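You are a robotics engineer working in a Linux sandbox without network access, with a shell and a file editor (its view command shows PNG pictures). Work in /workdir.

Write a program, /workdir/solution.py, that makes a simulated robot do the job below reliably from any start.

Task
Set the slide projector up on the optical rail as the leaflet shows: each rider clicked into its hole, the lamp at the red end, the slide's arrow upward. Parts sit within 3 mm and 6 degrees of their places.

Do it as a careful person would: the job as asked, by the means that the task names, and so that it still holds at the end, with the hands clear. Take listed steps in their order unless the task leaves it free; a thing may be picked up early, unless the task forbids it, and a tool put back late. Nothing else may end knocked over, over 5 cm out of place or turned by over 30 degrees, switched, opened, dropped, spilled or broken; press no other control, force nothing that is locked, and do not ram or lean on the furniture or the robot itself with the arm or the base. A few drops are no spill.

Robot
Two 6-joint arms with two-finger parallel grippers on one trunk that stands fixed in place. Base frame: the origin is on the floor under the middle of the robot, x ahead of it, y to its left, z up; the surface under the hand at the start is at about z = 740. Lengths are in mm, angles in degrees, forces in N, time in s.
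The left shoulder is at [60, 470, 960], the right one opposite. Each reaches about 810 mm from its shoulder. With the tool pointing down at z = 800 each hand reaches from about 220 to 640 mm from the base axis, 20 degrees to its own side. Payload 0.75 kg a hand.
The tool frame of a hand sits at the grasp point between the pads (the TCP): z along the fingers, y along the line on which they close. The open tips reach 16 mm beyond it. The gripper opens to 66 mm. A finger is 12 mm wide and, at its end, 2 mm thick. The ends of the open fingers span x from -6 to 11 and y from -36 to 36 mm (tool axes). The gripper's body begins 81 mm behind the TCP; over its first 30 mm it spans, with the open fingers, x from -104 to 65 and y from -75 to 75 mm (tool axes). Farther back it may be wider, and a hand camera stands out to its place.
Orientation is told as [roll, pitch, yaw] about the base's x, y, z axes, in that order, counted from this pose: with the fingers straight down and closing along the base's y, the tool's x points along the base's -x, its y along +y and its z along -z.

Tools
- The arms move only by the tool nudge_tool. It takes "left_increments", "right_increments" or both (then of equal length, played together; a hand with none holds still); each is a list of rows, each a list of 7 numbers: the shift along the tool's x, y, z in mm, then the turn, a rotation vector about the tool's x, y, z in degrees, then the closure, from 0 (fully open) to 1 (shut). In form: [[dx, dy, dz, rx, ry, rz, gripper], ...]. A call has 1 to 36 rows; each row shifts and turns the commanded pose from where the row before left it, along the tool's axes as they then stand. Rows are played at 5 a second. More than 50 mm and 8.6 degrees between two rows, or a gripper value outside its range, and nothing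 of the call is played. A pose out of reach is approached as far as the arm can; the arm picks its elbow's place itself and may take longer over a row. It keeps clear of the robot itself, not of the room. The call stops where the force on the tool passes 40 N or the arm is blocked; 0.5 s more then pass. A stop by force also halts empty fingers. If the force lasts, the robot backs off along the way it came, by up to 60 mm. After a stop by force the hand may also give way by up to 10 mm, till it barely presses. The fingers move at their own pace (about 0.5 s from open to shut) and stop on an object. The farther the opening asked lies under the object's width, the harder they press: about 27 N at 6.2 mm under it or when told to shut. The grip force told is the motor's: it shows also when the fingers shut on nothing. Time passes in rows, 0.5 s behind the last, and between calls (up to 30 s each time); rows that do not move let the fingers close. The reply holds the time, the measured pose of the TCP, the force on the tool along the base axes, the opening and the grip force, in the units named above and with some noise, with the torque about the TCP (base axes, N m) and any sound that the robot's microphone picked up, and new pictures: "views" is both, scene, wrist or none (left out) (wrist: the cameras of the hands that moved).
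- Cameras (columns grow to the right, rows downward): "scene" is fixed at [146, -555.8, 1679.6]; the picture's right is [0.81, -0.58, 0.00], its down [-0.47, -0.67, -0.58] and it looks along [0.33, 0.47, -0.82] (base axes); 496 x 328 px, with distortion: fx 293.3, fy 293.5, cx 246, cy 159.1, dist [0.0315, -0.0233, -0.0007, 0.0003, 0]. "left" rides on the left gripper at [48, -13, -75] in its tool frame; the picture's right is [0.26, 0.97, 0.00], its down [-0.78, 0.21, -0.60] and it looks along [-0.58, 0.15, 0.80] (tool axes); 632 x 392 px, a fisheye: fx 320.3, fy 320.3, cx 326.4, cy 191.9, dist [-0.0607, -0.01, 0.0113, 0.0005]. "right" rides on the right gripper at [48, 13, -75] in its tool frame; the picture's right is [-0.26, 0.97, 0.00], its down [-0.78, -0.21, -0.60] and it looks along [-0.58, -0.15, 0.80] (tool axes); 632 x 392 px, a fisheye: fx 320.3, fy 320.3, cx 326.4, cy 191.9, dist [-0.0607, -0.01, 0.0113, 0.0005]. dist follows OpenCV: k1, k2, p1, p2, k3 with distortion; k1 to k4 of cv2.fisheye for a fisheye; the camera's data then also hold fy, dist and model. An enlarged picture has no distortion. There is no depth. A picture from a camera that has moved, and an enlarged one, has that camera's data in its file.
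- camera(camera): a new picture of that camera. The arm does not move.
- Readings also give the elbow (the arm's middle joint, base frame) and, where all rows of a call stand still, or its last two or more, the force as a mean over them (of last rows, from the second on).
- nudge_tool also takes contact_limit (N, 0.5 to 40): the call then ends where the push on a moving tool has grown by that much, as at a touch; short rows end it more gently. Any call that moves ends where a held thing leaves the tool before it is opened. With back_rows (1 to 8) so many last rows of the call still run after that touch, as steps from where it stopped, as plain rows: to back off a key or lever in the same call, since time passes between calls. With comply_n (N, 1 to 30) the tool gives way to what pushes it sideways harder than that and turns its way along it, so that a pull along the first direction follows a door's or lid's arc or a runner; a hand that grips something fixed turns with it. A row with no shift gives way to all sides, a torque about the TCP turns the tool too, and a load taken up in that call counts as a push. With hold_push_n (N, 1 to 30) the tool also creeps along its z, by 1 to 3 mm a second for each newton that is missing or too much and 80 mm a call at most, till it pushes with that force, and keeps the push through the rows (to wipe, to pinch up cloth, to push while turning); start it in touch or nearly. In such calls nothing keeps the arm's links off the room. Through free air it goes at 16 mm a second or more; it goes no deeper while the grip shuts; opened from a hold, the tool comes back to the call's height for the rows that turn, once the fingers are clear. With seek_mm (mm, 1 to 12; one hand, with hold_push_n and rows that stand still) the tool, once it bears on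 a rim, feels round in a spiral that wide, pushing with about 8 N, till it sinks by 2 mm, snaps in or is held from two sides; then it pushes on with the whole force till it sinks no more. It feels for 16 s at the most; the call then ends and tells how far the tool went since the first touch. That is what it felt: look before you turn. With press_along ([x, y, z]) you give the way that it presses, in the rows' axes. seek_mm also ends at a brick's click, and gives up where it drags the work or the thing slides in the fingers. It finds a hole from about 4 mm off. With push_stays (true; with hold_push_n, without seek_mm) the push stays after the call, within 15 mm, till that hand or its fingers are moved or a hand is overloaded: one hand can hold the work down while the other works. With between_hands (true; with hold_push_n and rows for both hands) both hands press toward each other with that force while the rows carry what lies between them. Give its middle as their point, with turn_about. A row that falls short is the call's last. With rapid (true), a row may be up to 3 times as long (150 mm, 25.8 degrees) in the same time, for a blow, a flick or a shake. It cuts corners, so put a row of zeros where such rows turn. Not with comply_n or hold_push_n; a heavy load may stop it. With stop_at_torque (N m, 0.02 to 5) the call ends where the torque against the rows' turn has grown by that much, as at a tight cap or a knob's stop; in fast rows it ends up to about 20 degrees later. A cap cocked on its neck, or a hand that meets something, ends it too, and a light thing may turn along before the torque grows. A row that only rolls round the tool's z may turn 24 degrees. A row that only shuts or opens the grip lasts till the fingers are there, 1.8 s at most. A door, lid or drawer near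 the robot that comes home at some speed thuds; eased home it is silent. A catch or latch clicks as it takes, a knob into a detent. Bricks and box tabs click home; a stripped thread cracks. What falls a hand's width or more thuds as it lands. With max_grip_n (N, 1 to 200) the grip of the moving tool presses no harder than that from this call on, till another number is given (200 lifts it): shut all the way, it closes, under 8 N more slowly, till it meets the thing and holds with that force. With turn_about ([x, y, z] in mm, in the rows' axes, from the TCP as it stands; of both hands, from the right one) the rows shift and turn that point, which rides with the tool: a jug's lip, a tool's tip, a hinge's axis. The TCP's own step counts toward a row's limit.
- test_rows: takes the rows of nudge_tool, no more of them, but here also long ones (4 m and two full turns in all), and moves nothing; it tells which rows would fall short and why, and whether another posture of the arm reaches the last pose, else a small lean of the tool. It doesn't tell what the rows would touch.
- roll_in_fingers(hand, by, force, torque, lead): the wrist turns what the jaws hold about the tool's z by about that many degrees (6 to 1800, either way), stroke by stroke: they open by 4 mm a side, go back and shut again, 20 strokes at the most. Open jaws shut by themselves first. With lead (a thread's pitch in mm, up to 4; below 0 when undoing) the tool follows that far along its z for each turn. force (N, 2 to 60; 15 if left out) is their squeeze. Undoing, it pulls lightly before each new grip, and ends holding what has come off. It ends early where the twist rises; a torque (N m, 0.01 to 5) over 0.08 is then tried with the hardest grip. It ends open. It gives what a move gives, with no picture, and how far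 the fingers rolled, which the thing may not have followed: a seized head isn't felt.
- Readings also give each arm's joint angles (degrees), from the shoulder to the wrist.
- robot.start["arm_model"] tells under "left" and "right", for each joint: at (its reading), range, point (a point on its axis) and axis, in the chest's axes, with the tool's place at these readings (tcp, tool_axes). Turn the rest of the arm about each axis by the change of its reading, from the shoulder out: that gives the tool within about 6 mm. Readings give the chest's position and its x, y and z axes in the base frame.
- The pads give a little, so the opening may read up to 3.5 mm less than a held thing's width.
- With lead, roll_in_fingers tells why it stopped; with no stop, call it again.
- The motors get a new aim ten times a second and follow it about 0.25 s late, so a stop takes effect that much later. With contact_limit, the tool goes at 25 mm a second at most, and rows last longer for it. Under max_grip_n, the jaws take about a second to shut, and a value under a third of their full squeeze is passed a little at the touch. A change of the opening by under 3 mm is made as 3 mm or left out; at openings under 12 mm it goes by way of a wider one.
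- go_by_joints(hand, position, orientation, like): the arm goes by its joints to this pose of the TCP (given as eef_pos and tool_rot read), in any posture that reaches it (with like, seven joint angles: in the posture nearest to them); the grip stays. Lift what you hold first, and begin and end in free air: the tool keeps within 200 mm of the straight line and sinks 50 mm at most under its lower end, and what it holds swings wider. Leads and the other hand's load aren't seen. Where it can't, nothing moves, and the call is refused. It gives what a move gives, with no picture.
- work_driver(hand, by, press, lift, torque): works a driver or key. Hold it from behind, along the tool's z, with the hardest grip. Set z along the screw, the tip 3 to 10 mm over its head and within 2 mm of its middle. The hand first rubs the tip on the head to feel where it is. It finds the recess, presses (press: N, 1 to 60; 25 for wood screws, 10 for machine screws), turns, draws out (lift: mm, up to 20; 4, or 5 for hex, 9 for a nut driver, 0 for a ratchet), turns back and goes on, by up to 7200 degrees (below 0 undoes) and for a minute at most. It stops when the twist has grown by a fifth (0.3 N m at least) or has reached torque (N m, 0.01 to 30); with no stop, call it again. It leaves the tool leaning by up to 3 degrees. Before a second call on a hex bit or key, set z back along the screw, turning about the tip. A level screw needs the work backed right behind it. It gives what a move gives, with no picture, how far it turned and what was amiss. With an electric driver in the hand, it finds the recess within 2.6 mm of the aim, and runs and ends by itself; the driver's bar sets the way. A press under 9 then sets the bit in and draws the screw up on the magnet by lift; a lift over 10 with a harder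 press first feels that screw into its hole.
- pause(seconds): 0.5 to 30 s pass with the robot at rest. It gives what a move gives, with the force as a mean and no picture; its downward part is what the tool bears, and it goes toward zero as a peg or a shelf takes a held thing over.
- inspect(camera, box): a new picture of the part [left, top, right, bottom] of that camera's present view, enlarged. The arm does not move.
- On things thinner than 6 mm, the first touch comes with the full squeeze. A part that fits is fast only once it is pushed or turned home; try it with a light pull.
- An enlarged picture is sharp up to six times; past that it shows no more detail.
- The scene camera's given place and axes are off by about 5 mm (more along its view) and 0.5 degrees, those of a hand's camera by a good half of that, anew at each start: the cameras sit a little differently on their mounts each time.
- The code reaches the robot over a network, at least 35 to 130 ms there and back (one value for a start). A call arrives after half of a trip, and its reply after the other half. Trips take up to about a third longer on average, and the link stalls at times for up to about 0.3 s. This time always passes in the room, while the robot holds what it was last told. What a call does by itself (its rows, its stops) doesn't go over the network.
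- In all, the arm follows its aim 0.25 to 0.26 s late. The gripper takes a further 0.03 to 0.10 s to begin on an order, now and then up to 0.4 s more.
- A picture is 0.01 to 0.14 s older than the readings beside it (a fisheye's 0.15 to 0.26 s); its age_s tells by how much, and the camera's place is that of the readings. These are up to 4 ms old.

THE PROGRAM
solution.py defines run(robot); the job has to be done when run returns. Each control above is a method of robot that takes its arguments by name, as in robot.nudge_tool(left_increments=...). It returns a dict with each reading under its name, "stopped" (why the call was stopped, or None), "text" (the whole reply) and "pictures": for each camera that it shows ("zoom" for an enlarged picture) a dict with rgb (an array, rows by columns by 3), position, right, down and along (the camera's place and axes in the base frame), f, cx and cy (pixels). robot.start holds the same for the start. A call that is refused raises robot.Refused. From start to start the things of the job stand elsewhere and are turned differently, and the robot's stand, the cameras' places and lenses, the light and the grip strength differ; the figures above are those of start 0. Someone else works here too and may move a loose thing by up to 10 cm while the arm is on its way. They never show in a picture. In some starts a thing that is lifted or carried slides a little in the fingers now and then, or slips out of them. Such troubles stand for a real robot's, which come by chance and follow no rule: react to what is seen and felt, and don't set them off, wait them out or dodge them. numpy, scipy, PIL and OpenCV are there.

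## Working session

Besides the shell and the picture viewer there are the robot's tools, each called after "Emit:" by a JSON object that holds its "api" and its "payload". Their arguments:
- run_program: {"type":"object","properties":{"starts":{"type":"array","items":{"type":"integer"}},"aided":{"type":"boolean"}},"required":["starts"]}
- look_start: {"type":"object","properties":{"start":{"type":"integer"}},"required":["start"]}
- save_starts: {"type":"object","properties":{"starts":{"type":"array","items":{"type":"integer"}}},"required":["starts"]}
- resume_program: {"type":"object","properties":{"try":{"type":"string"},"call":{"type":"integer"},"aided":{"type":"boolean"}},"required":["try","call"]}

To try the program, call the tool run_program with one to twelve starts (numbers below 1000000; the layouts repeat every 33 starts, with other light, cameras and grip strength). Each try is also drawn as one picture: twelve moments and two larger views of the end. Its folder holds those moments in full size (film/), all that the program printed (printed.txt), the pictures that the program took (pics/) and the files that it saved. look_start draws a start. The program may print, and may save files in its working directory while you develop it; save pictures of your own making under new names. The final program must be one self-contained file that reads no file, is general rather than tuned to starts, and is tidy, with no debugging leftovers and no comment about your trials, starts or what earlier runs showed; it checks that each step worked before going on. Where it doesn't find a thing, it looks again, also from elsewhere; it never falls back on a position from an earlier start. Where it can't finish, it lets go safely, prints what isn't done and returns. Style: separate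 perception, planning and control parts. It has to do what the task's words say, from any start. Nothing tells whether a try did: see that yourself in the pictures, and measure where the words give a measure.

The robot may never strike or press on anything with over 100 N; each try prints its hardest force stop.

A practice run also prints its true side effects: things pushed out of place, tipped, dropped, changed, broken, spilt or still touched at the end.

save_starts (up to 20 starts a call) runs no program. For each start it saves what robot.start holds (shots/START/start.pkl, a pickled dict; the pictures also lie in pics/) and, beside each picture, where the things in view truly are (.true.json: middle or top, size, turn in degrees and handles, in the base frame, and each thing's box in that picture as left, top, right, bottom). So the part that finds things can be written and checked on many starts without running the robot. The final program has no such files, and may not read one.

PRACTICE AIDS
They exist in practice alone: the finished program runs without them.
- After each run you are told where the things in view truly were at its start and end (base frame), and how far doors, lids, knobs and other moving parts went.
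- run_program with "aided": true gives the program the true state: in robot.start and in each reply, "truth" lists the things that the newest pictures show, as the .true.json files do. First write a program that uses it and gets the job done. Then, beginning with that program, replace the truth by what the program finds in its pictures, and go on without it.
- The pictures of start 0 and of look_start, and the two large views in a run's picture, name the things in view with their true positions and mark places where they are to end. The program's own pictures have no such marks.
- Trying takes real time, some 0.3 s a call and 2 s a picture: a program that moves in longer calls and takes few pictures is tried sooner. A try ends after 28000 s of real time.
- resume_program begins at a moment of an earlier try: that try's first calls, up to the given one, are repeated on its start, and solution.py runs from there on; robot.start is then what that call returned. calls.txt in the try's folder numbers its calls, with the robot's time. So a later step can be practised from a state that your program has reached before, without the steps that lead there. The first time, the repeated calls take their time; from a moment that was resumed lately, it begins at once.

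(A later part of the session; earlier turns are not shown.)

```bash
cd /workdir && cat src/00_head.py src/05_kin.py src/10_shape.py src/12_kit.py src/15_gripper.py
```

```text
"""Builds the slide projector on the optical rail with two soft arms."""
import itertools
from functools import cached_property

import cv2
import numpy as np
from scipy.optimize import least_squares
from scipy.spatial.transform import Rotation

# =============================================================================
# Geometry (mm and degrees; a pose is a 4 x 4 matrix)
# =============================================================================

EX, EY, EZ = np.eye(3)
DOWN = np.diag([-1.0, 1.0, -1.0])


def turn(vector):
    """Rotation matrix of a rotation vector."""
    return cv2.Rodrigues(np.radians(np.asarray(vector, float)))[0]


def turn_of(matrix):
    """Rotation vector of a rotation matrix or a pose."""
    return Rotation.from_matrix(matrix[:3, :3]).as_rotvec(degrees=True)


def pose(rotation=None, position=(0, 0, 0)):
    result = np.eye(4)
    if rotation is not None:
        result[:3, :3] = rotation
    result[:3, 3] = position
    return result


def shift(x=0.0, y=0.0, z=0.0):
    return pose(None, (x, y, z))


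def spin(x=0.0, y=0.0, z=0.0):
    return pose(turn((x, y, z)))


def inverse(frame):
    return pose(frame[:3, :3].T, -frame[:3, :3].T @ frame[:3, 3])


def apply(frame, points):
    return np.asarray(points, float) @ frame[:3, :3].T + frame[:3, 3]


def step_pose(step):
    """Pose of a step: three shifts, then a rotation vector."""
    return pose(turn(step[3:]), step[:3])


def step_between(start, end):
    """The step, in the axes of start, that leads to end."""
    relative = inverse(start) @ end
    return np.r_[relative[:3, 3], turn_of(relative)]


def spread_at(frame, deviations):
    """Covariance of a step in the axes of frame, given the deviations of a step of the body that carries it."""
    carry = np.kron(np.eye(2), frame[:3, :3].T)
    carry[:3, 3:] = frame[:3, :3].T @ np.radians(np.cross(np.eye(3), frame[:3, 3])).T
    return carry @ np.diag(np.square(deviations)) @ carry.T


def blend(start, end, share):
    return start @ step_pose(share * step_between(start, end))


def length(vectors):
    return np.linalg.norm(vectors, axis=-1)


def unit(vectors):
    vectors = np.asarray(vectors, float)
    return vectors / np.maximum(length(vectors), 1e-9)[..., None]


def dot(a, b):
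    return (a * b).sum(-1)


def angle_between(a, b):
    return np.degrees(np.arccos(np.clip(dot(unit(a), unit(b)), -1, 1)))


def heading(vector):
    return np.degrees(np.arctan2(vector[1], vector[0]))


def wrap(angle):
    return (angle + 180) % 360 - 180


def swing(a, b):
    """The smallest rotation that takes direction a to direction b."""
    return turn(unit(np.cross(a, b)) * angle_between(a, b))
class Kinematics:
    """One arm's links. All methods take single poses or stacks of them."""

    LIMITS = np.array([[-170, -100, 15, -165, 14, -168], [170, 68, 174, 165, 120, 168]], float)

    def __init__(self, model, chest):
        points = np.array(model["point"]) + chest
        self.shoulder = points[1]
        self.sense = np.sign(model["axis"][0][2])
        self.upper = length(points[3] - points[1])
        self.fore = length(points[5] - points[3])
        self.hand = length(np.add(model["tcp"], chest) - points[5])
        outward = turn(EZ * self.sense * model["at"][0])[:, 0]
        upper = points[3] - points[1]
        self.crank = heading((upper[2], upper @ outward)) - model["at"][1]

    @staticmethod
    def _turns(axes, *angles):
        angles = np.stack(angles, -1)
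        matrices = Rotation.from_euler(axes, angles.reshape(-1, len(axes)), degrees=True).as_matrix()
        return matrices.reshape(*angles.shape[:-1], 3, 3)

    def forward(self, joints):
        q = np.moveaxis(np.asarray(joints, float), -1, 0)
        upper = self._turns("ZY", self.sense * q[0], q[1] + self.crank)
        fore = self._turns("ZY", self.sense * q[0], q[1] + q[2])
        frame = np.tile(np.eye(4), (*q.shape[1:], 1, 1))
        frame[..., :3, :3] = fore @ self._turns("ZYZ", self.sense * q[3], q[4], self.sense * q[5])
        frame[..., :3, 3] = (self.shoulder + self.upper * upper[..., 2] + self.fore * fore[..., 2]
                             + self.hand * frame[..., :3, 2])
        return frame

    def jacobian(self, joints, point=(0, 0, 0)):
        """How a point of the tool shifts and turns (base axes) for a degree of each joint."""
        here, *probes = self.forward(joints + 0.01 * np.vstack([np.zeros(6), np.eye(6)]))
        return 100 * np.array([[*(apply(probe, point) - apply(here, point)), *turn_of(probe @ inverse(here))]
                               for probe in probes]).T

    def wrist(self, frame):
        """The wrist's place, counted from the shoulder."""
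        return frame[..., :3, 3] - self.hand * frame[..., :3, 2] - self.shoulder

    def solve(self, frame):
        """Joint angles with the elbow up and the wrist bent down; stretched out if the pose is too far."""
        wrist = self.wrist(frame)
        a, b, c = self.upper, self.fore, length(wrist)
        swivel = np.degrees(np.arctan2(wrist[..., 1], wrist[..., 0]))
        rise, bend = np.degrees(np.arccos(np.clip(
            [(a * a + c * c - b * b) / (2 * a * c), (c * c - a * a - b * b) / (2 * a * b)], -1, 1)))
        lean = angle_between(wrist, EZ) - rise
        rest = np.swapaxes(self._turns("ZY", swivel, lean + bend), -1, -2) @ frame[..., :3, :3]
        twist, nod, roll = np.degrees([np.arctan2(rest[..., 1, 2], rest[..., 0, 2]),
                                       np.arccos(np.clip(rest[..., 2, 2], -1, 1)),
                                       np.arctan2(rest[..., 2, 1], -rest[..., 2, 0])])
        return np.stack([self.sense * swivel, lean - self.crank, bend + self.crank,
                         self.sense * twist, nod, self.sense * roll], -1)

    def strain(self, frame):
        """0 for a comfortable pose, growing near the arm's limits, infinite beyond them."""
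        q = self.solve(frame)
        cost = (np.maximum(0, (55 - q[..., 2]) / 22) ** 2 + np.maximum(0, (32 - q[..., 4]) / 14) ** 2
                + np.maximum(0, (abs(q[..., 3]) - 90) / 60) ** 2 + np.maximum(0, (abs(q[..., 5]) - 150) / 15) ** 2)
        return np.where(((q >= self.LIMITS[0]) & (q <= self.LIMITS[1])).all(-1), cost, np.inf)
# =============================================================================
# Shapes: the kit's parts as boxes, with sample points on their edges
# =============================================================================

class Shape:
    """A rigid body made of boxes (x0, x1, y0, y1, z0, z1, bevel, colour).

    Edge samples are rows of: point, tangent, the normals of the two faces that
    meet there, the bevel and the length of edge that the sample stands for.
    """

    def __init__(self, boxes, marks=(), spacing=4.0):
        self.low = np.array([box[0:6:2] for box in boxes], float).reshape(-1, 3)
        self.high = np.array([box[1:6:2] for box in boxes], float).reshape(-1, 3)
        self.colours = [box[7] for box in boxes]
        rows = [row for index, box in enumerate(boxes) for row in self._box_edges(index, box[6], spacing)]
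        self.edges = np.array(rows + [row for mark in marks for row in mark], float)

    def _colour_at(self, point):
        inside = np.flatnonzero(((point > self.low) & (point < self.high)).all(1))
        return self.colours[inside[0]] if len(inside) else None

    def _box_edges(self, index, bevel, spacing):
        middle, half = (self.low[index] + self.high[index]) / 2, (self.high[index] - self.low[index]) / 2
        for axis, sign1, sign2 in itertools.product(range(3), (-1, 1), (-1, 1)):
            along, normal1, normal2 = np.roll(np.eye(3), -axis, 0) * [[1], [sign1], [sign2]]
            span = 2 * (half[axis] - bevel) - 1.5
            if span < 1:
                continue
            count = max(1, round(span / spacing))
            for offset in (np.arange(count) + 0.5) * span / count - span / 2:
                point = middle + half * (normal1 + normal2) + offset * along
                beside = [self._colour_at(point + 0.1 * way)
                          for way in (normal1 - normal2, normal2 - normal1, normal1 + normal2)]
                if not any(beside):
                    yield [*point, *along, *normal1, *normal2, bevel, span / count]
                elif self.colours[index] not in beside and not (beside[0] and beside[1]):
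                    free = normal2 if beside[0] else normal1
                    yield [*point, *along, *free, *free, 0, span / count]

    @cached_property
    def corners(self):
        picks = np.array(list(itertools.product((0, 1), repeat=3)))
        return self.low[:, None] + picks * (self.high - self.low)[:, None]

    @cached_property
    def middle(self):
        return (self.low.min(0) + self.high.max(0)) / 2

    @cached_property
    def radius(self):
        return length(self.corners - self.middle).max()

    def hides(self, eye, points):
        """Which points lie behind a box, seen from the eye (all in the shape's frame)."""
        rays = (points - eye)[:, None] + 1e-9
        near, far = (self.low - eye) / rays, (self.high - eye) / rays
        enter, leave = np.minimum(near, far).max(2), np.maximum(near, far).min(2)
        return ((enter < leave) & (enter < 1) & (leave > 0)).any(1)

    def distance(self, points):
        """Distance of points from the shape; negative inside."""
        beyond = np.maximum(self.low - points[:, None], points[:, None] - self.high)
        return (length(np.maximum(beyond, 0)) + np.minimum(beyond.max(2), 0)).min(1)

    def outline(self, eye):
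        """Points, tangents and lengths of the edge samples that show from the eye."""
        point, along, normal1, normal2 = (self.edges[:, i:i + 3] for i in (0, 3, 6, 9))
        bevel = self.edges[:, 12:13]
        sight = unit(eye - point)
        facing = np.sort([dot(sight, normal1), dot(sight, normal2)], axis=0)
        shows = (facing[1] > 0.03) & ((facing[0] < 0.03) | (facing[0] > 0.1))
        shows[shows] = ~self.hides(eye, (point + 0.15 * (normal1 + normal2) + 0.5 * sight)[shows])
        rim = unit(np.cross(along, sight))
        rim *= np.sign(dot(rim, normal1 + normal2))[:, None]
        outward = np.where(facing[0, :, None] < 0.03, rim, unit(normal1 + normal2))
        point = point + bevel * (outward - normal1 - normal2)
        return point[shows], along[shows], self.edges[shows, 13]


def ring(centre, normal, radius, count=12):
    """Edge samples on a circle that is drawn on a face."""
    normal = np.asarray(normal, float)
    spokes = [turn(normal * 360 * i / count) @ np.roll(normal, 1) for i in range(count)]
    return [[*(centre + radius * spoke), *np.cross(normal, spoke), *normal, *normal, 0, 3 * radius / count]
            for spoke in spokes]


def line(start, end, normal, count):
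    """Edge samples on a straight line that is drawn on a face."""
    run = np.subtract(end, start)
    return [[*(start + run * (i + 0.5) / count), *unit(run), *normal, *normal, 0, 0.8 * length(run) / count]
            for i in range(count)]
def block(x, y, z0, z1, bevel, colour, at=0.0):
    """A box that is centred on the z axis, or lies off it along x."""
    return (at - x, at + x, -y, y, z0, z1, bevel, colour)


def collar(x, y, hole_x, hole_y, z0, z1, bevel, colour):
    """Four boxes around a hole."""
    return [(*span, z0, z1, bevel, colour) for span in (
        (-x, x, hole_y, y), (-x, x, -y, -hole_y), (hole_x, x, -hole_y, hole_y), (-x, -hole_x, -hole_y, hole_y))]


def slot_frame(at):
    """The bar and the two grooved posts that take a mount."""
    boxes = [block(7, 30, 34, 42, 0.5, "black", at)]
    for side in (-1, 1):
        boxes.append((at - 7, at + 7, *sorted((25.3 * side, 30 * side)), 42, 76, 0.5, "black"))
        boxes += [(at + x0, at + x1, *sorted((21 * side, 25.3 * side)), 42, 75, 0, "black")
                  for x0, x1 in ((-7, -3.35), (3.35, 7))]
    return boxes


HOLES = (-134.5, -69.5, -17.5, 45.5, 143.5)
PEG = [block(5, 5, 2.2, 34, 0, "steel"), block(3.8, 3.8, 0, 2.2, 0, "steel")]
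RAIL_SHAPE = Shape(
    [(-164.5, -160, -15, 15, 12, 34, 0, "red"), (-160, 164.5, -15, 15, 12, 34, 0, "steel")]
    + [block(16, 60, 0, 12, 2.2, "black", at) for at in (-119.5, 120.5)],
    [ring((x, 0, 34), EZ, 2.8, 8) for x in HOLES], spacing=7)
RIDER_SHAPE = Shape(
    collar(16, 22, 5.2, 5.2, 18, 38, 0.5, "grey") + [block(16, 22, 12, 18, 0.5, "grey")]
    + [(-16, 16, y0, y1, 2, 12, 0, "grey") for y0, y1 in ((-22, -15.3), (15.3, 22))],
    [line((16 * side, -20, 18), (16 * side, 20, 18), EX * side, 7) for side in (-1, 1)]
    + [line((-14, 22 * side, z), (14, 22 * side, z), EY * side, 5) for side in (-1, 1) for z in (12, 18)])
HOLDER_SHAPE = Shape(slot_frame(0) + PEG)
LAMP_SHAPE = Shape(slot_frame(21) + PEG + [block(20, 25, 34, 92, 3, "green", -6)], [ring((14.2, 0, 67), EX, 16, 20)])
SCREEN_SHAPE = Shape([block(6, 14, 34, 46, 0.7, "black"), block(2, 45, 40, 112, 0.7, "white")] + PEG)
MOUNT_SHAPE = Shape([block(3, 25, 2, 48, 0.5, "tint"), block(3, 23, 0, 50, 0.5, "tint")],
                    [ring((3 * side, 0, 25), EX * side, 18.7, 20) for side in (-1, 1)])
SOCKET_SHAPE = Shape(collar(14, 14, 5.3, 5.3, 0, 18, 0.3, "wood"))
STAND_SHAPE = Shape([block(11, 31.4, 0, 14, 0.3, "wood")])
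# The gripper. A finger's corners are (x, distance outward from its pad, z) in the tool frame.
FULL_OPENING = 66.0
FINGER_HULLS = (
    np.array([(8.1, 0, 16), (-1.5, 0, 16), (8.1, 2.4, 16), (-1.5, 2.4, 16),
              (18.9, 5, -36), (18.9, 23.6, -36), (-28.5, 7.3, -60), (-28.5, 30, -60)]),
    np.array([(x, y, z) for x, z in ((19, -36), (25, -44), (26, -53), (20, -70), (-30, -70)) for y in (6, 31)]),
)


def finger_points(points, side, opening):
    return (np.asarray(points, float) + [0, opening / 2, 0]) * [1, side, 1]


def finger_outline(opening):
    """The straight edges of both fingers that a hand camera sees against the background."""
    edges = [((6, 0, 16), (0, 0, 16), 8), ((-3, 0.35, 11.8), (-25, 6.35, -50), 15),
             ((8.5, 3.25, 14), (16.65, 19.1, -25), 11)]
    return Shape([], [line(*finger_points([start, end], side, opening), -EZ, count)
                      for start, end, count in edges for side in (-1, 1)])
```

```bash
cd /workdir && cat src/20_picture.py src/25_eye.py
```

```text
# =============================================================================
# Perception: pictures, and shapes fitted to their edges
# =============================================================================

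class Picture:
    """A camera picture. All poses that go with it are told in the camera's frame."""

    DIRECTIONS = 12

    def __init__(self, data):
        self.rgb = np.asarray(data["rgb"])
        self.size = np.array(self.rgb.shape[1::-1])
        self.focal = float(data["f"])
        self.centre = np.array([data["cx"], data["cy"]], float)
        self.fisheye = np.asarray(data["dist"], float) if data.get("model") == "fisheye" else None
        self.usable = np.zeros(self.rgb.shape[:2], np.uint8)
        self.usable[3:-3, 3:-3] = 1
        if self.fisheye is not None:
            rows, columns = np.indices(self.usable.shape)
            self.usable[np.hypot(columns - self.centre[0], rows - self.centre[1]) > 0.97 * self.focal] = 0

    def _bend(self, angle):
        return angle * np.polyval([*self.fisheye[::-1], 1], angle ** 2)

    def project(self, points):
        points = np.asarray(points, float)
        if self.fisheye is None:
            scale = 1 / np.maximum(points[..., 2], 1.0)
        else:
            aside = np.maximum(length(points[..., :2]), 1e-9)
            scale = self._bend(np.minimum(np.arctan2(aside, points[..., 2]), 1.6)) / aside
        return self.centre + self.focal * points[..., :2] * scale[..., None]

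    def rays(self, pixels):
        flat = (np.asarray(pixels, float) - self.centre) / self.focal
        aside = np.maximum(length(flat), 1e-9)[..., None]
        angle = np.arctan(aside)
        if self.fisheye is not None:
            for _ in range(8):
                angle = angle + aside - self._bend(angle)
        return np.concatenate([flat / aside * np.sin(angle), np.cos(angle)], -1)

    def sees(self, pixels):
        spots = np.clip(np.rint(pixels), 0, self.size - 1).astype(int)
        return self.usable[spots[..., 1], spots[..., 0]] > 0

    def cover(self, points, margin):
        """Takes the convex outline of these points out of the usable area."""
        hull = cv2.convexHull(np.clip(self.project(points), -2e4, 2e4).astype(np.int32))
        cv2.fillConvexPoly(self.usable, hull, 0)
        cv2.polylines(self.usable, [hull], True, 0, max(1, round(2 * np.radians(margin) * self.focal)))

    def shrunk(self, focal):
        """The same picture with at most this focal length."""
        factor = min(1.0, focal / self.focal)
        if factor > 0.75:
            return self
        size = np.rint(self.size * factor).astype(int)
        factor = size[0] / self.size[0]
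        small = Picture({"rgb": cv2.resize(self.rgb, size, interpolation=cv2.INTER_AREA), "f": self.focal * factor,
                         **dict(zip(("cx", "cy"), (self.centre + 0.5) * factor - 0.5))})
        small.fisheye = self.fisheye
        small.usable &= cv2.erode(cv2.resize(self.usable, size, interpolation=cv2.INTER_NEAREST_EXACT), None)
        return small

    @cached_property
    def colours(self):
        """Log brightness, red over green, and green over blue."""
        mix = np.array([[0.3, 0.5, 0.2], [1, -1, 0], [0, 1, -1]], np.float32)
        return np.log(cv2.GaussianBlur(self.rgb.astype(np.float32), (0, 0), 0.7) + 10) @ mix.T

    def sample(self, image, points):
        """The image's values at these points, and which of them are in view."""
        pixels = self.project(points)
        spots = np.clip(np.rint(pixels), 0, self.size - 1).astype(int)
        return image[spots[..., 1], spots[..., 0]], self.sees(pixels)

    @cached_property
    def tones(self):
        """Log brightness and two colour contrasts, in which edges are measured."""
        mix = np.array([[0.3, 0.5, 0.2], [1.2, -1.2, 0], [0.5, 0.5, -1.0]], np.float32)
        return cv2.GaussianBlur(np.log(self.rgb.astype(np.float32) + 25) @ mix.T, (0, 0), 0.7)

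    @cached_property
    def edge_maps(self):
        """For each edge direction, how near each pixel lies to such an edge (half size)."""
        smooth = cv2.GaussianBlur(self.tones, (0, 0), 0.6)
        gx, gy = (cv2.Sobel(smooth, cv2.CV_32F, *order) / 8 for order in ((1, 0), (0, 1)))
        xx, yy, xy = dot(gx, gx), dot(gy, gy), dot(gx, gy)
        strength, angle = np.sqrt(np.hypot(xx - yy, 2 * xy)), np.arctan2(2 * xy, xx - yy) / 2
        rows, columns = np.indices(angle.shape, np.float32)
        across = [cv2.remap(strength, columns + k * np.cos(angle), rows + k * np.sin(angle), cv2.INTER_LINEAR)
                  for k in (-1, 1, -4, 4)]
        ridge = np.maximum(strength - np.minimum(*across[2:]) - np.median(strength), 0)
        ridge = ridge / (ridge + 0.008) * (strength >= np.maximum(*across[:2])) * self.usable
        maps = []
        for index in range(self.DIRECTIONS):
            aligned = ridge * np.clip(2 * np.cos(angle - np.float32(np.pi * index / self.DIRECTIONS)) ** 24, 0, 1)
            thick = cv2.dilate(aligned, np.ones((3, 3), np.uint8))
            maps.append(cv2.GaussianBlur(thick, (0, 0), 1.3)[::2, ::2])
        return np.array(maps)

    def crossings(self, pixels, normals, spans, reach):
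        """Offsets and weights of the edges that cross each sample's normal."""
        offsets = np.arange(-reach - 5, reach + 6, dtype=float)
        tangents = normals[:, ::-1] * [-1, 1] * np.clip(spans, 2, 24)[:, None]
        grid = (pixels[:, None, None] + offsets[:, None] * normals[:, None, None]
                + np.linspace(-0.45, 0.45, 7)[:, None, None] * tangents[:, None, None]).astype(np.float32)
        profile = cv2.remap(self.tones, grid.reshape(len(pixels), -1, 2), None, cv2.INTER_LINEAR,
                            borderMode=cv2.BORDER_REPLICATE).reshape(*grid.shape[:3], 3).mean(1)
        slope = (profile[:, 5:-3] - profile[:, 3:-5]) / 2 - (profile[:, 8:] - profile[:, :-8]) / 16
        strength = length(slope) * (dot(slope, profile[:, 5:-3] - profile[:, 3:-5]) > 0)
        strength = np.minimum(strength, length(profile[:, 5:-3] - profile[:, 3:-5]) / 2)
        before, here, after = strength[:, :-2], strength[:, 1:-1], strength[:, 2:]
        places = offsets[5:-5] + 0.5 * (after - before) / np.maximum(2 * here - before - after, 1e-6)
        peaks = np.maximum(here - 1.5 * np.median(here), 0) * ((here > before) & (here >= after))
        peaks *= self.sees(grid[:, 3, 5:-5])
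        best = np.argsort(-peaks, axis=1)[:, :4]
        peaks = np.take_along_axis(peaks, best, 1)
        weights = peaks / (peaks + 0.006) * np.sqrt(peaks / (peaks[:, :1] + 1e-9))
        return np.clip(np.take_along_axis(places, best, 1), -99, 99), weights


class Fit:
    """A shape's fitted pose, the share of its edges that were found there, and how sure the pose is."""

    def __init__(self, frame, support=0.0, count=0, information=None):
        self.frame, self.support, self.count = frame, support, count
        self.information = np.zeros((6, 6)) if information is None else information


def visible_edges(picture, shape, frame, others=()):
    """Points (shape's frame), pixels, normals and pixel lengths of the edge samples in view."""
    points, tangents, spans = shape.outline(inverse(frame)[:3, 3])
    seen = apply(frame, points)
    pixels = picture.project(seen)
    run = picture.project(seen + 0.1 * tangents @ frame[:3, :3].T) - pixels
    keep = picture.sees(pixels) & (length(run) * length(seen) > 0.02 * picture.focal)
    for other, other_frame in others:
        back = inverse(other_frame)
        keep[keep] = ~other.hides(back[:3, 3], apply(back, 0.985 * seen[keep]))
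    return points[keep], pixels[keep], unit(run[keep])[:, ::-1] * [1, -1], (10 * length(run) * spans)[keep]


def search_shape(picture, shape, frames, reach, others=(), keep=3):
    """Slides each pose over the picture by up to reach degrees.

    Gives the best matches: score, pose tried, and the slide as a rotation about the camera.
    """
    span = int(np.radians(reach) * picture.focal / 2) + 1
    maps = np.pad(picture.edge_maps, ((0, 0), (span, span), (span, span)))
    windows = np.lib.stride_tricks.sliding_window_view(maps, (2 * span + 1,) * 2, (1, 2))
    found = []
    for frame in frames:
        points, pixels, normals, _ = visible_edges(picture, shape, frame, others)
        if len(points) < 10:
            continue
        spots = np.rint(pixels / 2).astype(int)
        directions = np.rint(np.arctan2(normals[:, 1], normals[:, 0]) / np.pi * picture.DIRECTIONS).astype(int)
        scores = windows[directions % picture.DIRECTIONS, spots[:, 1], spots[:, 0]].sum(0) / (len(points) + 10)
        for _ in range(min(keep, 1 + 4 // len(frames))):
            row, column = np.unravel_index(scores.argmax(), scores.shape)
            found.append((float(scores[row, column]), frame, pixels.mean(0), 2.0 * (np.array([column, row]) - span)))
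            scores[max(row - 2, 0):row + 3, max(column - 2, 0):column + 3] = 0
    found.sort(key=lambda entry: -entry[0])
    return [(score, frame, swing(*picture.rays([middle, middle + slide])))
            for score, frame, middle, slide in found[:keep]]


def fit_shape(pictures, shape, frame, spread, others=(), reach=3.0, expected=None):
    """Pulls a pose onto the pictures' edges, which lie up to reach mm away.

    spread tells how far the pose may lie from the expected one: six deviations
    or a covariance, for a step in the shape's axes.
    """
    expected = frame if expected is None else expected
    spread = np.asarray(spread, float)
    prior = np.linalg.inv(spread) if spread.ndim == 2 else np.diag(spread ** -2.0)
    result = Fit(frame)
    for width in (reach, reach / 2, reach / 4, 0.5, 0.0):
        tracks = []
        for picture in pictures:
            points, pixels, normals, spans = visible_edges(picture, shape, frame, others)
            if len(points) >= 4:
                blur = max(0.6 + picture.focal / 2500, 0.5 * width * picture.focal / length(apply(frame, points)).mean())
                places, weights = picture.crossings(pixels, normals, spans, int(2.2 * blur) + 3)
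                tracks.append((picture, points, normals, dot(pixels, normals)[:, None] + places, weights, blur))
        if not tracks:
            return result
        for _ in range(3):
            information, pull, support = np.zeros((6, 6)), np.zeros(6), []
            for picture, points, normals, places, weights, blur in tracks:
                probes = apply(frame, points[:, None] + 0.01 * np.vstack([np.zeros(3), np.eye(3)]))
                along = dot(picture.project(probes), normals[:, None])
                slope = (along[:, 1:] - along[:, :1]) / 0.01
                jacobian = np.hstack([slope, np.radians(np.cross(points, slope))])
                misses = places - along[:, :1]
                match = weights * np.exp(-0.5 * (misses / blur) ** 2)
                share = match / (match.sum(1, keepdims=True) + 0.2)
                information += (jacobian.T * share.sum(1)) @ jacobian / (2 * blur ** 2)
                pull += jacobian.T @ dot(share, misses) / (2 * blur ** 2)
                support.append(1.2 * share.sum(1))
            frame = frame @ step_pose(np.linalg.solve(information + prior,
                                                      pull + prior @ step_between(frame, expected)))
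        support = np.concatenate(support)
        result = Fit(frame, support.mean(), len(support), information)
    return result


def camera_pose(data):
    axes = np.array([data["right"], data["down"], data["along"]], float).T
    return pose(turn(turn_of(axes)), data["position"])


def find_camera_mount(picture, nominal, opening):
    """Where a hand camera truly sits in the tool frame, told by its view of the fingers."""
    fingers, tool = finger_outline(opening), inverse(nominal)
    tries = [shift(*unit(tool[:3, 3]) * depth) @ tool for depth in range(-9, 10, 3)]
    fits = [fit_shape([picture], fingers, pose(tool[:3, :3], slide @ frame[:3, 3]), [5, 5, 5, 0.3, 0.3, 0.3],
                      reach=2, expected=tool) for _, frame, slide in search_shape(picture, fingers, tries, 6)]
    best = max(fits, key=lambda fit: fit.support)
    return inverse(best.frame) if best.support > 0.7 else None


def cover_fingers(picture, mount, opening):
    for hull, side in itertools.product(FINGER_HULLS, (-1, 1)):
        picture.cover(apply(inverse(mount), np.vstack([finger_points(hull, side, opening + give)
                                                       for give in (0, 1.5)])), 0.6)
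class View(Picture):
    """A picture of a hand camera, with the arm's posture at that moment."""

    def __init__(self, data, eye):
        super().__init__(data)
        self.eye, self.joints = eye, eye.arm.joints
        cover_fingers(self, eye.mount, eye.arm.opening)

    @property
    def camera(self):
        return self.eye.arm.links.forward(self.joints + self.eye.arm.offsets) @ self.eye.mount

    def match(self, shape, frame, spread, others=()):
        """Fits a shape that is expected at this pose; poses are told in the base frame."""
        camera = self.camera
        back = inverse(camera)
        expected, others = back @ frame, [(other, back @ other_frame) for other, other_frame in others]
        spread = np.diag(np.square(spread)) if np.ndim(spread) == 1 else spread
        middle = apply(expected, shape.middle)
        aside = (np.eye(3) - np.outer(unit(middle), unit(middle))) @ expected[:3, :3] @ np.hstack(
            [np.eye(3), np.radians(np.cross(np.eye(3), shape.middle)).T])
        gain = spread @ aside.T @ np.linalg.inv(aside @ spread @ aside.T + 0.1 * np.eye(3))
        scale = np.repeat([1, np.radians(shape.radius)], 3)
        sizes, ways = np.linalg.eigh((spread - gain @ aside @ spread) * np.outer(scale, scale))
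        counts = [min(int(np.sqrt(size) * 0.7), most) for size, most in zip(sizes[4:], (1, 4))]
        tries = [expected @ step_pose(ways[:, 4:] @ (np.sqrt(sizes[4:]) * steps * 2.5 / np.add(counts, 0.7)) / scale)
                 for steps in itertools.product(*(range(-count, count + 1) for count in counts))]
        reach = np.degrees(np.arctan2(2.2 * np.sqrt(np.trace(aside @ spread @ aside.T)), length(middle)))
        starts = [expected]
        for _, tried, slide in search_shape(self.shrunk(1.6 * length(middle)), shape, tries, min(reach, 12), others):
            spot = apply(tried, shape.middle)
            starts.append(tried @ step_pose(gain @ (slide @ spot - spot)))
        fits = [fit_shape([self], shape, start, spread, others, length(middle) / 70, expected) for start in starts]
        steps = [step_between(expected, fit.frame) for fit in fits]
        best = fits[np.argmax([fit.support * fit.count / (fit.count + 6) - 0.003 * step @ np.linalg.solve(spread, step)
                               for fit, step in zip(fits, steps)])]
        best.frame = camera @ best.frame
        return best


class Eye:
    """The camera on one hand."""

    def __init__(self, arm):
        self.arm = arm
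        data = arm.link.robot.start["pictures"][arm.name]
        self.lens = Picture(data)
        nominal = inverse(arm.read_pose) @ camera_pose(data)
        found = find_camera_mount(self.lens, nominal, arm.opening)
        self.mount = nominal if found is None else found

    @property
    def pose(self):
        return self.arm.pose @ self.mount

    def glance(self):
        return View(self.arm.link.call("camera", camera=self.arm.name)["pictures"][self.arm.name], self)

    def study(self, points, margin):
        """An enlarged picture of these points with a margin in mm."""
        seen = apply(inverse(self.pose), np.reshape(points, (-1, 3)))
        pixels = np.clip(self.lens.project(seen), 0, self.lens.size)
        half = np.ptp(pixels, axis=0).max() / 2 + margin * self.lens.focal / length(seen).mean()
        half = np.clip(half, 50, self.lens.size.min() / 2)
        middle = np.clip((pixels.min(0) + pixels.max(0)) / 2, half, self.lens.size - half)
        box = np.rint([*(middle - half), *(middle + half)]).astype(int).tolist()
        return View(self.arm.link.call("inspect", camera=self.arm.name, box=box)["pictures"]["zoom"], self)


class Landmark:
    """Something that stands level and still, a known height above the table."""

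    def __init__(self, frame, level):
        self.place = np.array([*frame[:2, 3], heading(frame[:3, 0])])
        self.level = level

    def frame(self, table, place=None):
        x, y, yaw = self.place if place is None else place
        return pose(turn(EZ * yaw), (x, y, table + self.level))


class Calibration:
    """Finds the joints' offsets and the table's height from sightings of landmarks."""

    OFFSET_SPREAD = np.array([1.5, 1, 1, 3, 3, 3])
    CAMERA_SPREAD = [0.6, 0.6, 0.6, 0.2, 0.2, 0.2]
    TABLE, TABLE_SPREAD = 740.0, 2.0

    def __init__(self, arms):
        self.arms, self.sightings, self.table = arms, [], self.TABLE

    def add(self, view, landmark, fit):
        seen = inverse(view.camera) @ fit.frame
        spread = 4 * np.linalg.inv(fit.information + 0.01 * np.eye(6)) + spread_at(seen, self.CAMERA_SPREAD)
        self.sightings.append((view.eye, view.joints, landmark, seen, np.linalg.inv(np.linalg.cholesky(spread))))

    def solve(self):
        landmarks = list(dict.fromkeys(sighting[2] for sighting in self.sightings))

        def split(values):
            return (dict(zip(self.arms, values[:12].reshape(2, 6))), values[12],
                    dict(zip(landmarks, values[13:].reshape(-1, 3))))

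        def misses(values):
            offsets, table, places = split(values)
            rows = [values[:12] / np.tile(self.OFFSET_SPREAD, 2), [(table - self.TABLE) / self.TABLE_SPREAD]]
            for eye, joints, landmark, seen, weight in self.sightings:
                camera = eye.arm.links.forward(joints + offsets[eye.arm]) @ eye.mount
                miss = weight @ step_between(camera @ seen, landmark.frame(table, places[landmark]))
                rows.append(miss / (1 + miss @ miss / 30) ** 0.25)
            return np.concatenate(rows)

        start = np.concatenate([*(arm.offsets for arm in self.arms), [self.table], *(mark.place for mark in landmarks)])
        offsets, self.table, places = split(least_squares(misses, start, max_nfev=12, ftol=1e-3).x)
        for arm in self.arms:
            arm.offsets = offsets[arm]
        for landmark in landmarks:
            landmark.place = places[landmark]
```

```bash
cd /workdir && cat src/30_ground.py src/60_arm.py
```

```text
class Grid:
    """Square cells over the part of the table that the arms can get near."""

    LOW, HIGH = np.array([100.0, -860.0]), np.array([940.0, 860.0])

    def __init__(self, cell):
        self.cell = cell
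        self.places = np.stack(np.meshgrid(*map(np.arange, self.LOW, self.HIGH, (cell, cell)), indexing="ij"), -1)
        self.size = np.array(self.places.shape[:2])

    def points(self, height):
        return np.dstack([self.places, np.full(self.size, height)])

    def at(self, image, points):
        spots = np.clip(np.rint((np.asarray(points)[..., :2] - self.LOW) / self.cell), 0, self.size - 1).astype(int)
        return image[spots[..., 0], spots[..., 1]]

    def paint(self, image, points, value):
        """Fills the convex outline of these points."""
        spots = (np.reshape(points, (-1, np.shape(points)[-1]))[:, :2] - self.LOW)[:, ::-1] / self.cell
        cv2.fillConvexPoly(image, cv2.convexHull(np.rint(16 * spots).astype(np.int32)), float(value), shift=4)
        return image

    def disc(self, radius):
        span = np.arange(-int(radius / self.cell), int(radius / self.cell) + 1) * self.cell
        return (np.hypot(span, span[:, None]) <= radius).astype(np.uint8)


GROUND = Grid(4.0)


def table_colour(view, height):
    """The commonest nearly grey colour on the table in front of the robot."""
    points = GROUND.points(height)[::2, ::2]
    points = points[(abs(points[..., 0] - 500) < 220) & (abs(points[..., 1]) < 620)]
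    colours, seen = view.sample(view.colours, apply(inverse(view.camera), points))
    colours = colours[seen & (abs(colours[:, 1:]).max(1) < 0.2) & (abs(colours[:, 0] - 4.9) < 0.5)]
    if len(colours) < 30:
        return np.array([4.9, 0.0, 0.0])
    near = length((colours[::len(colours) // 200 + 1, None] - colours) / [0.15, 0.025, 0.025]) < 1
    return np.median(colours[near[near.sum(1).argmax()]], axis=0)


def guess_rail(view, height):
    """Poses at which the picture shows two dark feet with a bright bar between them."""
    brightness, seen = view.sample(view.colours[..., 0], apply(inverse(view.camera), GROUND.points(height + 12)))
    dark = np.clip((table_colour(view, height)[0] - brightness - 0.25) / 0.35, 0, 1)
    evidence = np.where(seen, dark, 0.25).astype(np.float32)
    span = np.arange(-44, 45) * GROUND.cell
    scores, yaws = [], np.arange(0, 180, 5)
    for yaw in yaws:
        x, y = np.moveaxis(abs(np.dstack(np.meshgrid(span, span, indexing="ij")) @ turn(EZ * yaw)[:2, :2]), -1, 0)
        feet = (abs(x - 120) < 16) & (y > 20) & (y < 60)
        around = (x < 165) & (y < 85) & ((abs(x - 120) > 28) | (y > 70) | (y < 10))
        scores.append(cv2.filter2D(evidence, -1, feet / feet.sum() - 1.5 * around / around.sum()))
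    best, guesses = np.max(scores, axis=0), []
    for _ in range(3):
        cell = np.unravel_index(best.argmax(), best.shape)
        guesses.append(pose(turn(EZ * yaws[np.argmax([score[cell] for score in scores])]), (*GROUND.places[cell], height)))
        best[length(GROUND.places - GROUND.places[cell]) < 40] = -1
    return guesses
# =============================================================================
# Control: moving the arms
# =============================================================================

class Trouble(Exception):
    """A step did not work out."""


class Link:
    """The line to the robot. Keeps the latest readings."""

    def __init__(self, robot):
        self.robot = robot
        self.readings = robot.start

    def call(self, tool, **arguments):
        try:
            reply = getattr(self.robot, tool)(**arguments)
        except self.robot.Refused as refusal:
            raise Trouble(f"{tool} was refused: {refusal}") from refusal
        if "left_eef_pos" in reply:
            self.readings = reply
        return reply


class Arm:
    """One arm. Poses are true ones: the readings, corrected by the joints' calibrated offsets."""

    STIFFNESS = np.array([1.5, 4.5, 4.5, 0.85, 2.0, 0.3])
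    USUAL_SAG = np.array([0, -0.3, 0.1, 0, 0, 0])

    def __init__(self, link, name):
        self.link, self.name = link, name
        start = link.robot.start
        self.links = Kinematics(start["arm_model"][name], np.array(start["chest position"]))
        self.side = np.sign(self.links.shoulder[1])
        self.offsets = np.zeros(6)
        self.aim = self.links.solve(self.read_pose)
        self.closure = 0.0
        self.sag = np.zeros(6)
        self.slack = np.array([0.14, 0.82, 0.36])

    def reading(self, key):
        return self.link.readings[f"{self.name}_{key}"]

    @property
    def read_pose(self):
        rotation = Rotation.from_euler("xyz", self.reading("tool_rot"), degrees=True).as_matrix()
        return pose(rotation @ DOWN, self.reading("eef_pos"))

    @property
    def joints(self):
        return self.links.solve(self.read_pose)

    @property
    def pose(self):
        return self.links.forward(self.joints + self.offsets)

    @property
    def opening(self):
        return self.reading("grip_width")

    def joints_for(self, frame):
        return self.links.solve(frame) - self.offsets

    def rows_through(self, aims, pace):
        """Rows that take the aim through these joint angles, by at most pace mm a row."""
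        rows = []
        for aim in aims:
            for count in itertools.count(max(1, int(np.ceil(abs(aim - self.aim).max() / 12)))):
                frames = self.links.forward(np.linspace(self.aim, aim, count + 1))
                steps = np.array([step_between(a, b) for a, b in zip(frames, frames[1:])])
                if length(steps[:, :3]).max() <= pace and length(steps[:, 3:]).max() <= min(8.4, 1 + pace / 4):
                    break
            rows += [[*step, self.closure] for step in steps.tolist()]
            self.aim = np.array(aim)
        return rows

    def play(self, rows, rest=0, **options):
        rows = rows + [[0.0] * 6 + [self.closure]] * rest
        for first in range(0, len(rows), 36):
            reply = self.link.call("nudge_tool", **{f"{self.name}_increments": rows[first:first + 36]}, **options)
            if reply["stopped"]:
                self.forget_aim()
                break
        return reply

    def forget_aim(self):
        """For when the robot has changed the commanded pose by itself."""
        self.aim = self.joints
        self.sag = np.zeros(6)

    def travel(self, frames, pace=45.0, rest=0):
        """Moves through these poses, straight in joint space, each big joint led by its slack."""
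        stations, aims = [self.joints] + [self.joints_for(frame) for frame in frames], []
        self.sag = self.USUAL_SAG.copy()
        for start, end in zip(stations, stations[1:]):
            lead = self.sag + np.r_[np.clip((end - start)[:3] / 0.3, -1, 1) * self.slack, 0, 0, 0]
            aims += [end + lead] if aims else [start + lead, end + lead]
        reply = self.play(self.rows_through(aims, pace), rest)
        if reply["stopped"]:
            raise Trouble(f"the {self.name} arm was stopped: {reply['stopped']}")
        self.note_lag(stations[-2])

    def inch(self, point, target, weights=(1, 1, 0.3), rest=0):
        """One short shift that takes a point of the tool to the target.

        The three big joints stick till their aim leads them by their slack, while the wrist follows at once.
        """
        joints = self.joints
        lead = (self.aim - joints - self.sag)[:3]
        to_aims = np.linalg.inv(self.links.jacobian(self.aim))[:, :3]
        to_point = self.links.jacobian(joints + self.offsets, point)[:3] * np.array(weights)[:, None]
        wanted = (target - apply(self.pose, point)) * weights

        def attempt(ways):
            response = (to_point * [*abs(ways), 1, 1, 1]) @ to_aims
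            missing = wanted + to_point[:, :3] @ (abs(ways) * (ways * self.slack - lead))
            move = np.linalg.solve(response.T @ response + 1e-3 * np.eye(3), response.T @ missing)
            change = to_aims @ move
            swallowed = np.clip(lead + change[:3], -self.slack, self.slack) - lead
            change[:3] -= swallowed
            doubt = 0.15 * to_point[:, :3] * swallowed * (abs(change[:3]) > 1e-6)
            return np.sum((to_point @ change - wanted) ** 2) + np.sum(doubt ** 2) + 1e-3 * move @ move, move

        move = min((attempt(np.array(ways)) for ways in itertools.product((-1, 0, 1), repeat=3)), key=lambda a: a[0])[1]
        aimed = self.links.forward(self.aim)
        count = int(length(move) // 14) + 1
        self.aim = self.links.solve(shift(*move) @ aimed)
        reply = self.play([[*(move @ aimed[:3, :3] / count).tolist(), 0.0, 0.0, 0.0, self.closure]] * count, rest)
        self.note_lag(joints, lead)
        return reply

    def note_lag(self, joints_before, lead_before=None):
        """Works out where in its slack each big joint stands, and learns the slack when a joint turns round."""
        gap, moved = (self.aim - self.joints)[:3], (self.joints - joints_before)[:3]
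        ways = np.sign(moved) * (abs(moved) > [0.06, 0.1, 0.15])
        lead = gap - self.sag[:3]
        if lead_before is not None:
            surplus = np.where(ways != 0, ways * lead - self.slack, np.maximum(abs(lead) - self.slack, 0))
            self.slack = np.clip(self.slack + 0.15 * np.clip(surplus, -0.4, 0.4) * (lead * lead_before < 0), 0.03, 1.3)
        self.sag[:3] = gap - np.where(ways != 0, ways * self.slack, np.clip(lead, -self.slack, self.slack))

    def lean(self, forces, point, frame=None, rest=0):
        """Pushes with a point of the tool by each force in turn, by aiming the soft joints past where they stand."""
        joints = self.joints if frame is None else self.joints_for(frame)
        give = np.degrees(self.links.jacobian(joints + self.offsets, point)[:3]) / 1000 / self.STIFFNESS
        return self.play(self.rows_through([joints + self.sag + force @ give for force in forces], 8), rest)
```

```bash
cd /workdir && cat dev/mont.py dev/viz.py dev/ex.py dev/replay.py dev/mv.py dev/t14.py; cat solution.py
```

```text
import sys,pickle,cv2,numpy as np
def mont(ims,cols,scale=1):
    h=max(i.shape[0] for i in ims); w=max(i.shape[1] for i in ims)
    rows=(len(ims)+cols-1)//cols
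    M=np.zeros((rows*h,cols*w,3),np.uint8)
    for k,i in enumerate(ims):
        M[k//cols*h:k//cols*h+i.shape[0],k%cols*w:k%cols*w+i.shape[1]]=i
    if scale!=1: M=cv2.resize(M,None,fx=scale,fy=scale,interpolation=cv2.INTER_CUBIC if scale>1 else cv2.INTER_AREA)
    return M
def save(n,rgb): cv2.imwrite(n,rgb[...,::-1])
def start(s): return pickle.load(open(f'/workdir/shots/{s}/start.pkl','rb'))
import json,glob
def truth(s):
    T={}
    for f in glob.glob(f'/workdir/shots/{s}/pics/*.true.json'):
        for t in json.load(open(f))['things']:
            T[(t['name'],tuple(t.get('centre',t.get('top',[]))))]=t
    return list(T.values())
def log(n): return pickle.load(open(glob.glob(f'/workdir/runs/{n:03d}_*/log.pkl')[0],'rb'))
def plot(series,w=600,h=240,title=''):
    im=np.full((h,w,3),255,np.uint8); S=[np.asarray(s,float) for s in series]
    lo=min(s.min() for s in S); hi=max(s.max() for s in S)+1e-9
    for k,s in enumerate(S):
        P=np.c_[np.linspace(10,w-10,len(s)),h-10-(s-lo)/(hi-lo)*(h-30)].astype(np.int32)
        c=[(0,0,0),(255,0,0),(0,160,0),(0,0,255),(200,0,200),(0,180,180),(220,160,0),(128,128,128)][k%8]
        cv2.polylines(im,[P],False,c,1,cv2.LINE_AA)
        for p in P: cv2.circle(im,tuple(map(int,p)),1,c,-1)
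    cv2.putText(im,f'{title} {lo:.2f}..{hi:.2f}',(5,14),0,.45,(0,0,0)); return im
from mont import *
from sol import *
import base
np.set_printoptions(precision=2,suppress=True,linewidth=170)
def draw(pic,items,scale=1,gamma=.75,others=(),crop=None):
    im=(255*(pic.rgb/255)**gamma).astype(np.uint8)
    im[pic.usable==0]=im[pic.usable==0]//2+np.array([40,0,40],np.uint8)
    im=cv2.resize(im,None,fx=scale,fy=scale,interpolation=cv2.INTER_CUBIC); allp=[]
    for k,(sh,T) in enumerate(items):
        _,px,n,sp=visible_edges(pic,sh,T,[i for j,i in enumerate(items) if j!=k and others=='all'])
        t=n[:,::-1]*[-1,1]*np.maximum(sp[:,None]*.2,.5); allp.append(px)
        for a,b in zip(px-t,px+t):
            cv2.line(im,tuple(np.rint(((a+.5)*scale-.5)*16).astype(int)),tuple(np.rint(((b+.5)*scale-.5)*16).astype(int)),[(255,0,0),(0,255,0),(0,255,255),(255,0,255),(255,255,0),(0,0,255)][k%6],1,cv2.LINE_AA,4)
    if crop:
        c=np.clip((np.nan_to_num(allp[0].mean(0))*scale).astype(int)-crop//2,0,np.array(im.shape[1::-1])-crop); im=im[c[1]:c[1]+crop,c[0]:c[0]+crop]
    return im
def mounts(s):
    S=start(s); return {h:find_camera_mount(Picture(S['pictures'][h]),inverse(base.read(S,h))@camera_pose(S['pictures'][h]),65.9) for h in('left','right')}
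def shots(n,s):
    M=mounts(s); out=[]; r=start(s)
    for l in log(n):
        if 'left_eef_pos' in l[2]: r=l[2]
        for c,d in l[2].get('pictures',{}).items():
            h=l[1]['camera'] if c=='zoom' else c
            if h=='scene': continue
            p=Picture(d); cover_fingers(p,M[h],r[h+'_grip_width']); p.h=h; p.r=r; p.M=M[h]; p.tool=base.read(r,h); p.C=p.tool@M[h]; p.zoom=c=='zoom'; out.append(p)
    return out
def init(p,sh,W,ds=(-10,0,10)):
    T=inverse(p.C)@W
    fr=[pose(None,unit(T[:3,3])*d)@T@spin(z=a) for d in ds for a in(-4,-2,0,2,4)]
    c=search_shape(p,sh,fr,7,keep=5)
    f=max((fit_shape([p],sh,T,[10,10,10,5,5,5],reach=r) for _,T in c for r in(3,7)),key=lambda f:f.support)
    del p.edge_maps
    return [p,f.frame,0,f.frame]
from sol import *
from viz import draw,save
import time,pickle
np.set_printoptions(precision=2,suppress=True,linewidth=170)
PAD=np.array([3.3,0,12.]); N=[0]
def W(x,y,z,a): return pose(turn([0,0,a]),[x,y,z])
def show(v,items,tag=''):
    N[0]+=1; B=inverse(v.camera); save(f'v{N[0]:02d}_{tag}.png',draw(v,[(s,B@T) for s,T in items],others='all')[::-1,::-1])
def view_pose(eye,X,d,yaw,tilt=0):
    R=turn([0,0,yaw])@turn([0,-tilt,0])@DOWN
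    return pose(R,np.array(X,float)-R@(eye.mount[:3,3]+unit([-.2,.05*eye.arm.side,.97])*d))
def grasp(p,yaw,tilt): return pose(turn([0,0,yaw])@turn([0,-tilt,0])@DOWN,p)@shift(*-PAD)
def calibrate(a,eye,arms,R):
    cal=Calibration(arms); lm=Landmark(R,0); az=heading(R[:3,3]-a.links.shoulder)
    for k,(roll,t,d) in enumerate([(0,20,330),(70,20,330),(-70,20,330),(-20,5,200),(30,35,260)]):
        Rr=turn([0,0,az])@turn([0,-t,0])@turn([0,0,roll])@DOWN
        T=pose(Rr,R[:3,3]+[0,0,20]-Rr@(eye.mount[:3,3]+unit([-.2,.05*a.side,.97])*d))
        a.travel([T],rest=1); v=eye.glance()
        F=lm.frame(cal.table); sp=spread_at(inverse(v.camera)@F,[4,4,4,3,3,3] if k<3 else [2,2,2,1,1,1])
        f=v.match(RAIL_SHAPE,F,sp); show(v,[(RAIL_SHAPE,f.frame)],'cal')
        if f.support>.55: cal.add(v,lm,f); cal.solve()
        print('cal',round(f.support,2),f.count,step_between(F,f.frame),a.offsets,round(cal.table,1),a.links.strain(T))
    return lm.frame(cal.table)
def snd(r): return [l for l in r['text'].split('\n') if not l.startswith(('left_','right_','time','chest','truth'))]
def settle(a,T,tip,tol=1.,n=6):
    for i in range(n):
        a.inch(T); e=apply(a.pose,tip)-apply(T,tip)
        if length(e[:2])<tol and abs(e[2])<2: break
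    print('  settle',i+1,e); return e
def grip(a,w,**k):
    a.closure=1-w/66; return a.play([],2,**k)
def pick(a,eye,shape,F,G,w,others=()):
    a.closure=1-min(66,w+24)/66
    a.travel([shift(z=120)@F@G,F@G@shift(z=-45)],rest=1)
    v=eye.study(apply(F,shape.corners),20); f=v.match(shape,F,[8,8,2,.6,.6,4],[(o,F) for o in others]); show(v,[(shape,f.frame)],'pre'); print('pre',round(f.support,2),f.count,step_between(F,f.frame)); F=f.frame
    a.inch(F@G@shift(z=-25),15); a.inch(F@G@shift(z=-8),15); settle(a,F@G,PAD,1.5,3)
    r=grip(a,0); print('grip',a.opening,a.reading('grasp_force')); H=inverse(a.pose)@F
    a.travel([shift(z=40)@F@G],10);a.travel([shift(z=120)@F@G],rest=1)
    return held(a,eye,shape,H)
def held(a,eye,shape,H,v=None):
    F=a.pose@H; v=v or eye.study(apply(F,shape.corners),6)
    f=v.match(shape,F,spread_at(shift(*-PAD)@H,[1.5,1.5,1.5,1.5,3,1.5])); show(v,[(shape,f.frame)],'held'); H2=inverse(a.pose)@f.frame
    print('held',round(f.support,2),f.count,step_between(H,H2),'sd',np.sqrt(np.diag(np.linalg.inv(f.information+1e-4*np.eye(6))))); return H2
def snd(r): return [l[:80] for l in r['text'].split('\n') if not l.startswith(('left','right','time','chest','truth','stops so'))]
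def align(a,eye,shape,H,seat,tshape,TF,z,extra=()):
    a.inch(TF@seat@shift(z=z)@inverse(H),15)
    v=eye.study(np.vstack([apply(a.pose@H,shape.corners).reshape(-1,3),(TF@seat)[:3,3]]),20); H=held(a,eye,shape,H,v)
    f=v.match(tshape,TF,[2,2,1.5,.5,.5,1],[(shape,a.pose@H)]); show(v,[(tshape,f.frame),(shape,a.pose@H)],'tgt')
    print('tgt',round(f.support,2),f.count,step_between(TF@seat,f.frame@seat)); return H,f.frame
def release(a,w):
    a.lean([np.zeros(3)],PAD); grip(a,min(66,w+16)); a.travel([a.pose@shift(z=-60)],20)
def viewpoint(eye,target,bearing,tilt,distance):
    home=heading(eye.arm.links.shoulder-target); F=[];C=[]
    for b,t,off in itertools.product(range(-90,91,15),(-10,0,10,20,30,40),(15,25,35,45)):
        if t+off>62: continue
        R=turn(EZ*(home+180+b))@turn(-EY*t)@DOWN
        ray=turn(np.cross(EZ,unit(-eye.mount[:3,3]*[1,1,0]))*off)@EZ
        F.append(pose(R,target-R@(eye.mount[:3,3]+distance*ray))); C.append(((b-bearing)/25)**2+((t-tilt)/12)**2+((off-22)/18)**2+1e3*(F[-1][2,3]<915))
    F=np.array(F); return F[np.argmin(C+eye.arm.links.strain(F))]
from viz import *
import types,time
class Fake:
    Refused=KeyError
    def __init__(s,S): s.start=S
def load(path):
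    S,L=pickle.load(open(path,'rb')); link=Link(Fake(S)); arms={h:Arm(link,h) for h in('right','left')}; eyes={h:Eye(a) for h,a in arms.items()}; V=[]
    for h,r,d in L: link.readings=r; V.append(View(d,eyes[h]))
    return list(arms.values()),V
def dr(v,items,**k): B=inverse(v.camera); return np.ascontiguousarray(draw(v,[(s,B@T) for s,T in items],**k)[::-1,::-1])
import sys,glob; from mont import *
n=int(sys.argv[1]); pats=sys.argv[2].split(','); sc=float(sys.argv[3]) if len(sys.argv)>3 else .7; cols=int(sys.argv[4]) if len(sys.argv)>4 else 4
F=[f for p in pats for f in sorted(glob.glob(f'/workdir/runs/{n:03d}_*/{p}*')) if f.endswith(('png','jpg'))]; print([f.split('/')[-1] for f in F])
ims=[cv2.imread(f) for f in F]
for i,f in zip(ims,F): cv2.putText(i,f.split('/')[-1][:-4],(5,22),0,.7,(0,255,255),2)
cv2.imwrite('/workdir/tmp/a.png',mont(ims,min(cols,len(ims)),sc))
from replay import *
ims=[]
for s in (2,23):
    arms,V=load(f'../runs/020_start{s}/log.pkl'); cal=Calibration(arms); lm=None; seen=set()
    for v in V:
        t=time.time()
        if v.eye not in seen:
            G=guess_rail(v,740); print([(g[:2,3],round(heading(g[:3,0]))) for g in G],time.time()-t); seen.add(v.eye)
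            fs=[v.match(RAIL_SHAPE,g,np.diag(np.square([8,8,1,.1,.1,3]))+spread_at(inverse(v.camera)@g,[4,4,12,2.5,2.5,2.5])) for g in G]; print([round(f.support,2) for f in fs])
            f=max(fs,key=lambda f:f.support); lm=lm or Landmark(f.frame,0)
        else:
            g=lm.frame(cal.table); f=v.match(RAIL_SHAPE,g,spread_at(inverse(v.camera)@g,[4,4,4,2,2,2]))
        if f.support>.6 and f.count>80: cal.add(v,lm,f); cal.solve()
        print(round(f.support,2),f.count,v.eye.arm.offsets,lm.place,round(cal.table,1),round(time.time()-t,1),table_colour(v,740))
    M=[]
    for v in V:
        c,ok=v.sample(v.colours-table_colour(v,740),apply(inverse(v.camera),GROUND.points(744))); c[~ok]=np.nan; M.append(c)
    M=np.nan_to_num(np.nanmedian(M,0))[::-1,::-1]
    ims+=[np.repeat(np.clip(128+M[...,k:k+1]*g,0,255).astype(np.uint8),3,2) for k,g in((0,200),(1,1000),(2,1000))]
save('../tmp/a.png',mont(ims,3,1.4))
import sys; sys.path.insert(0,'/workdir/dev')
from ex import *
def run(robot):
    link=Link(robot); arms=[Arm(link,'right'),Arm(link,'left')]; L=[]
    X=np.array([t for t in robot.start['truth'] if 'rail' in t['name']][0]['centre'])
    P=lambda a,az,roll=0:a.links.forward([az,-8,88,0,100,roll])
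    eyes=[Eye(a) for a in arms]
    arms[1].travel([P(arms[1],10)])
    for a,eye in zip(arms,eyes):
        for F in [P(a,50)]+[viewpoint(eye,X,b,t,300) for b,t in ((60,30),(0,10),(-60,30))]+[P(a,az) for az in (30,10,-10)[:2+(a.name=='left')]]:
            a.travel([F],rest=1); L.append((a.name,link.readings,link.call('camera',camera=a.name)['pictures'][a.name]))
    pickle.dump((robot.start,L),open('log.pkl','wb'))
```

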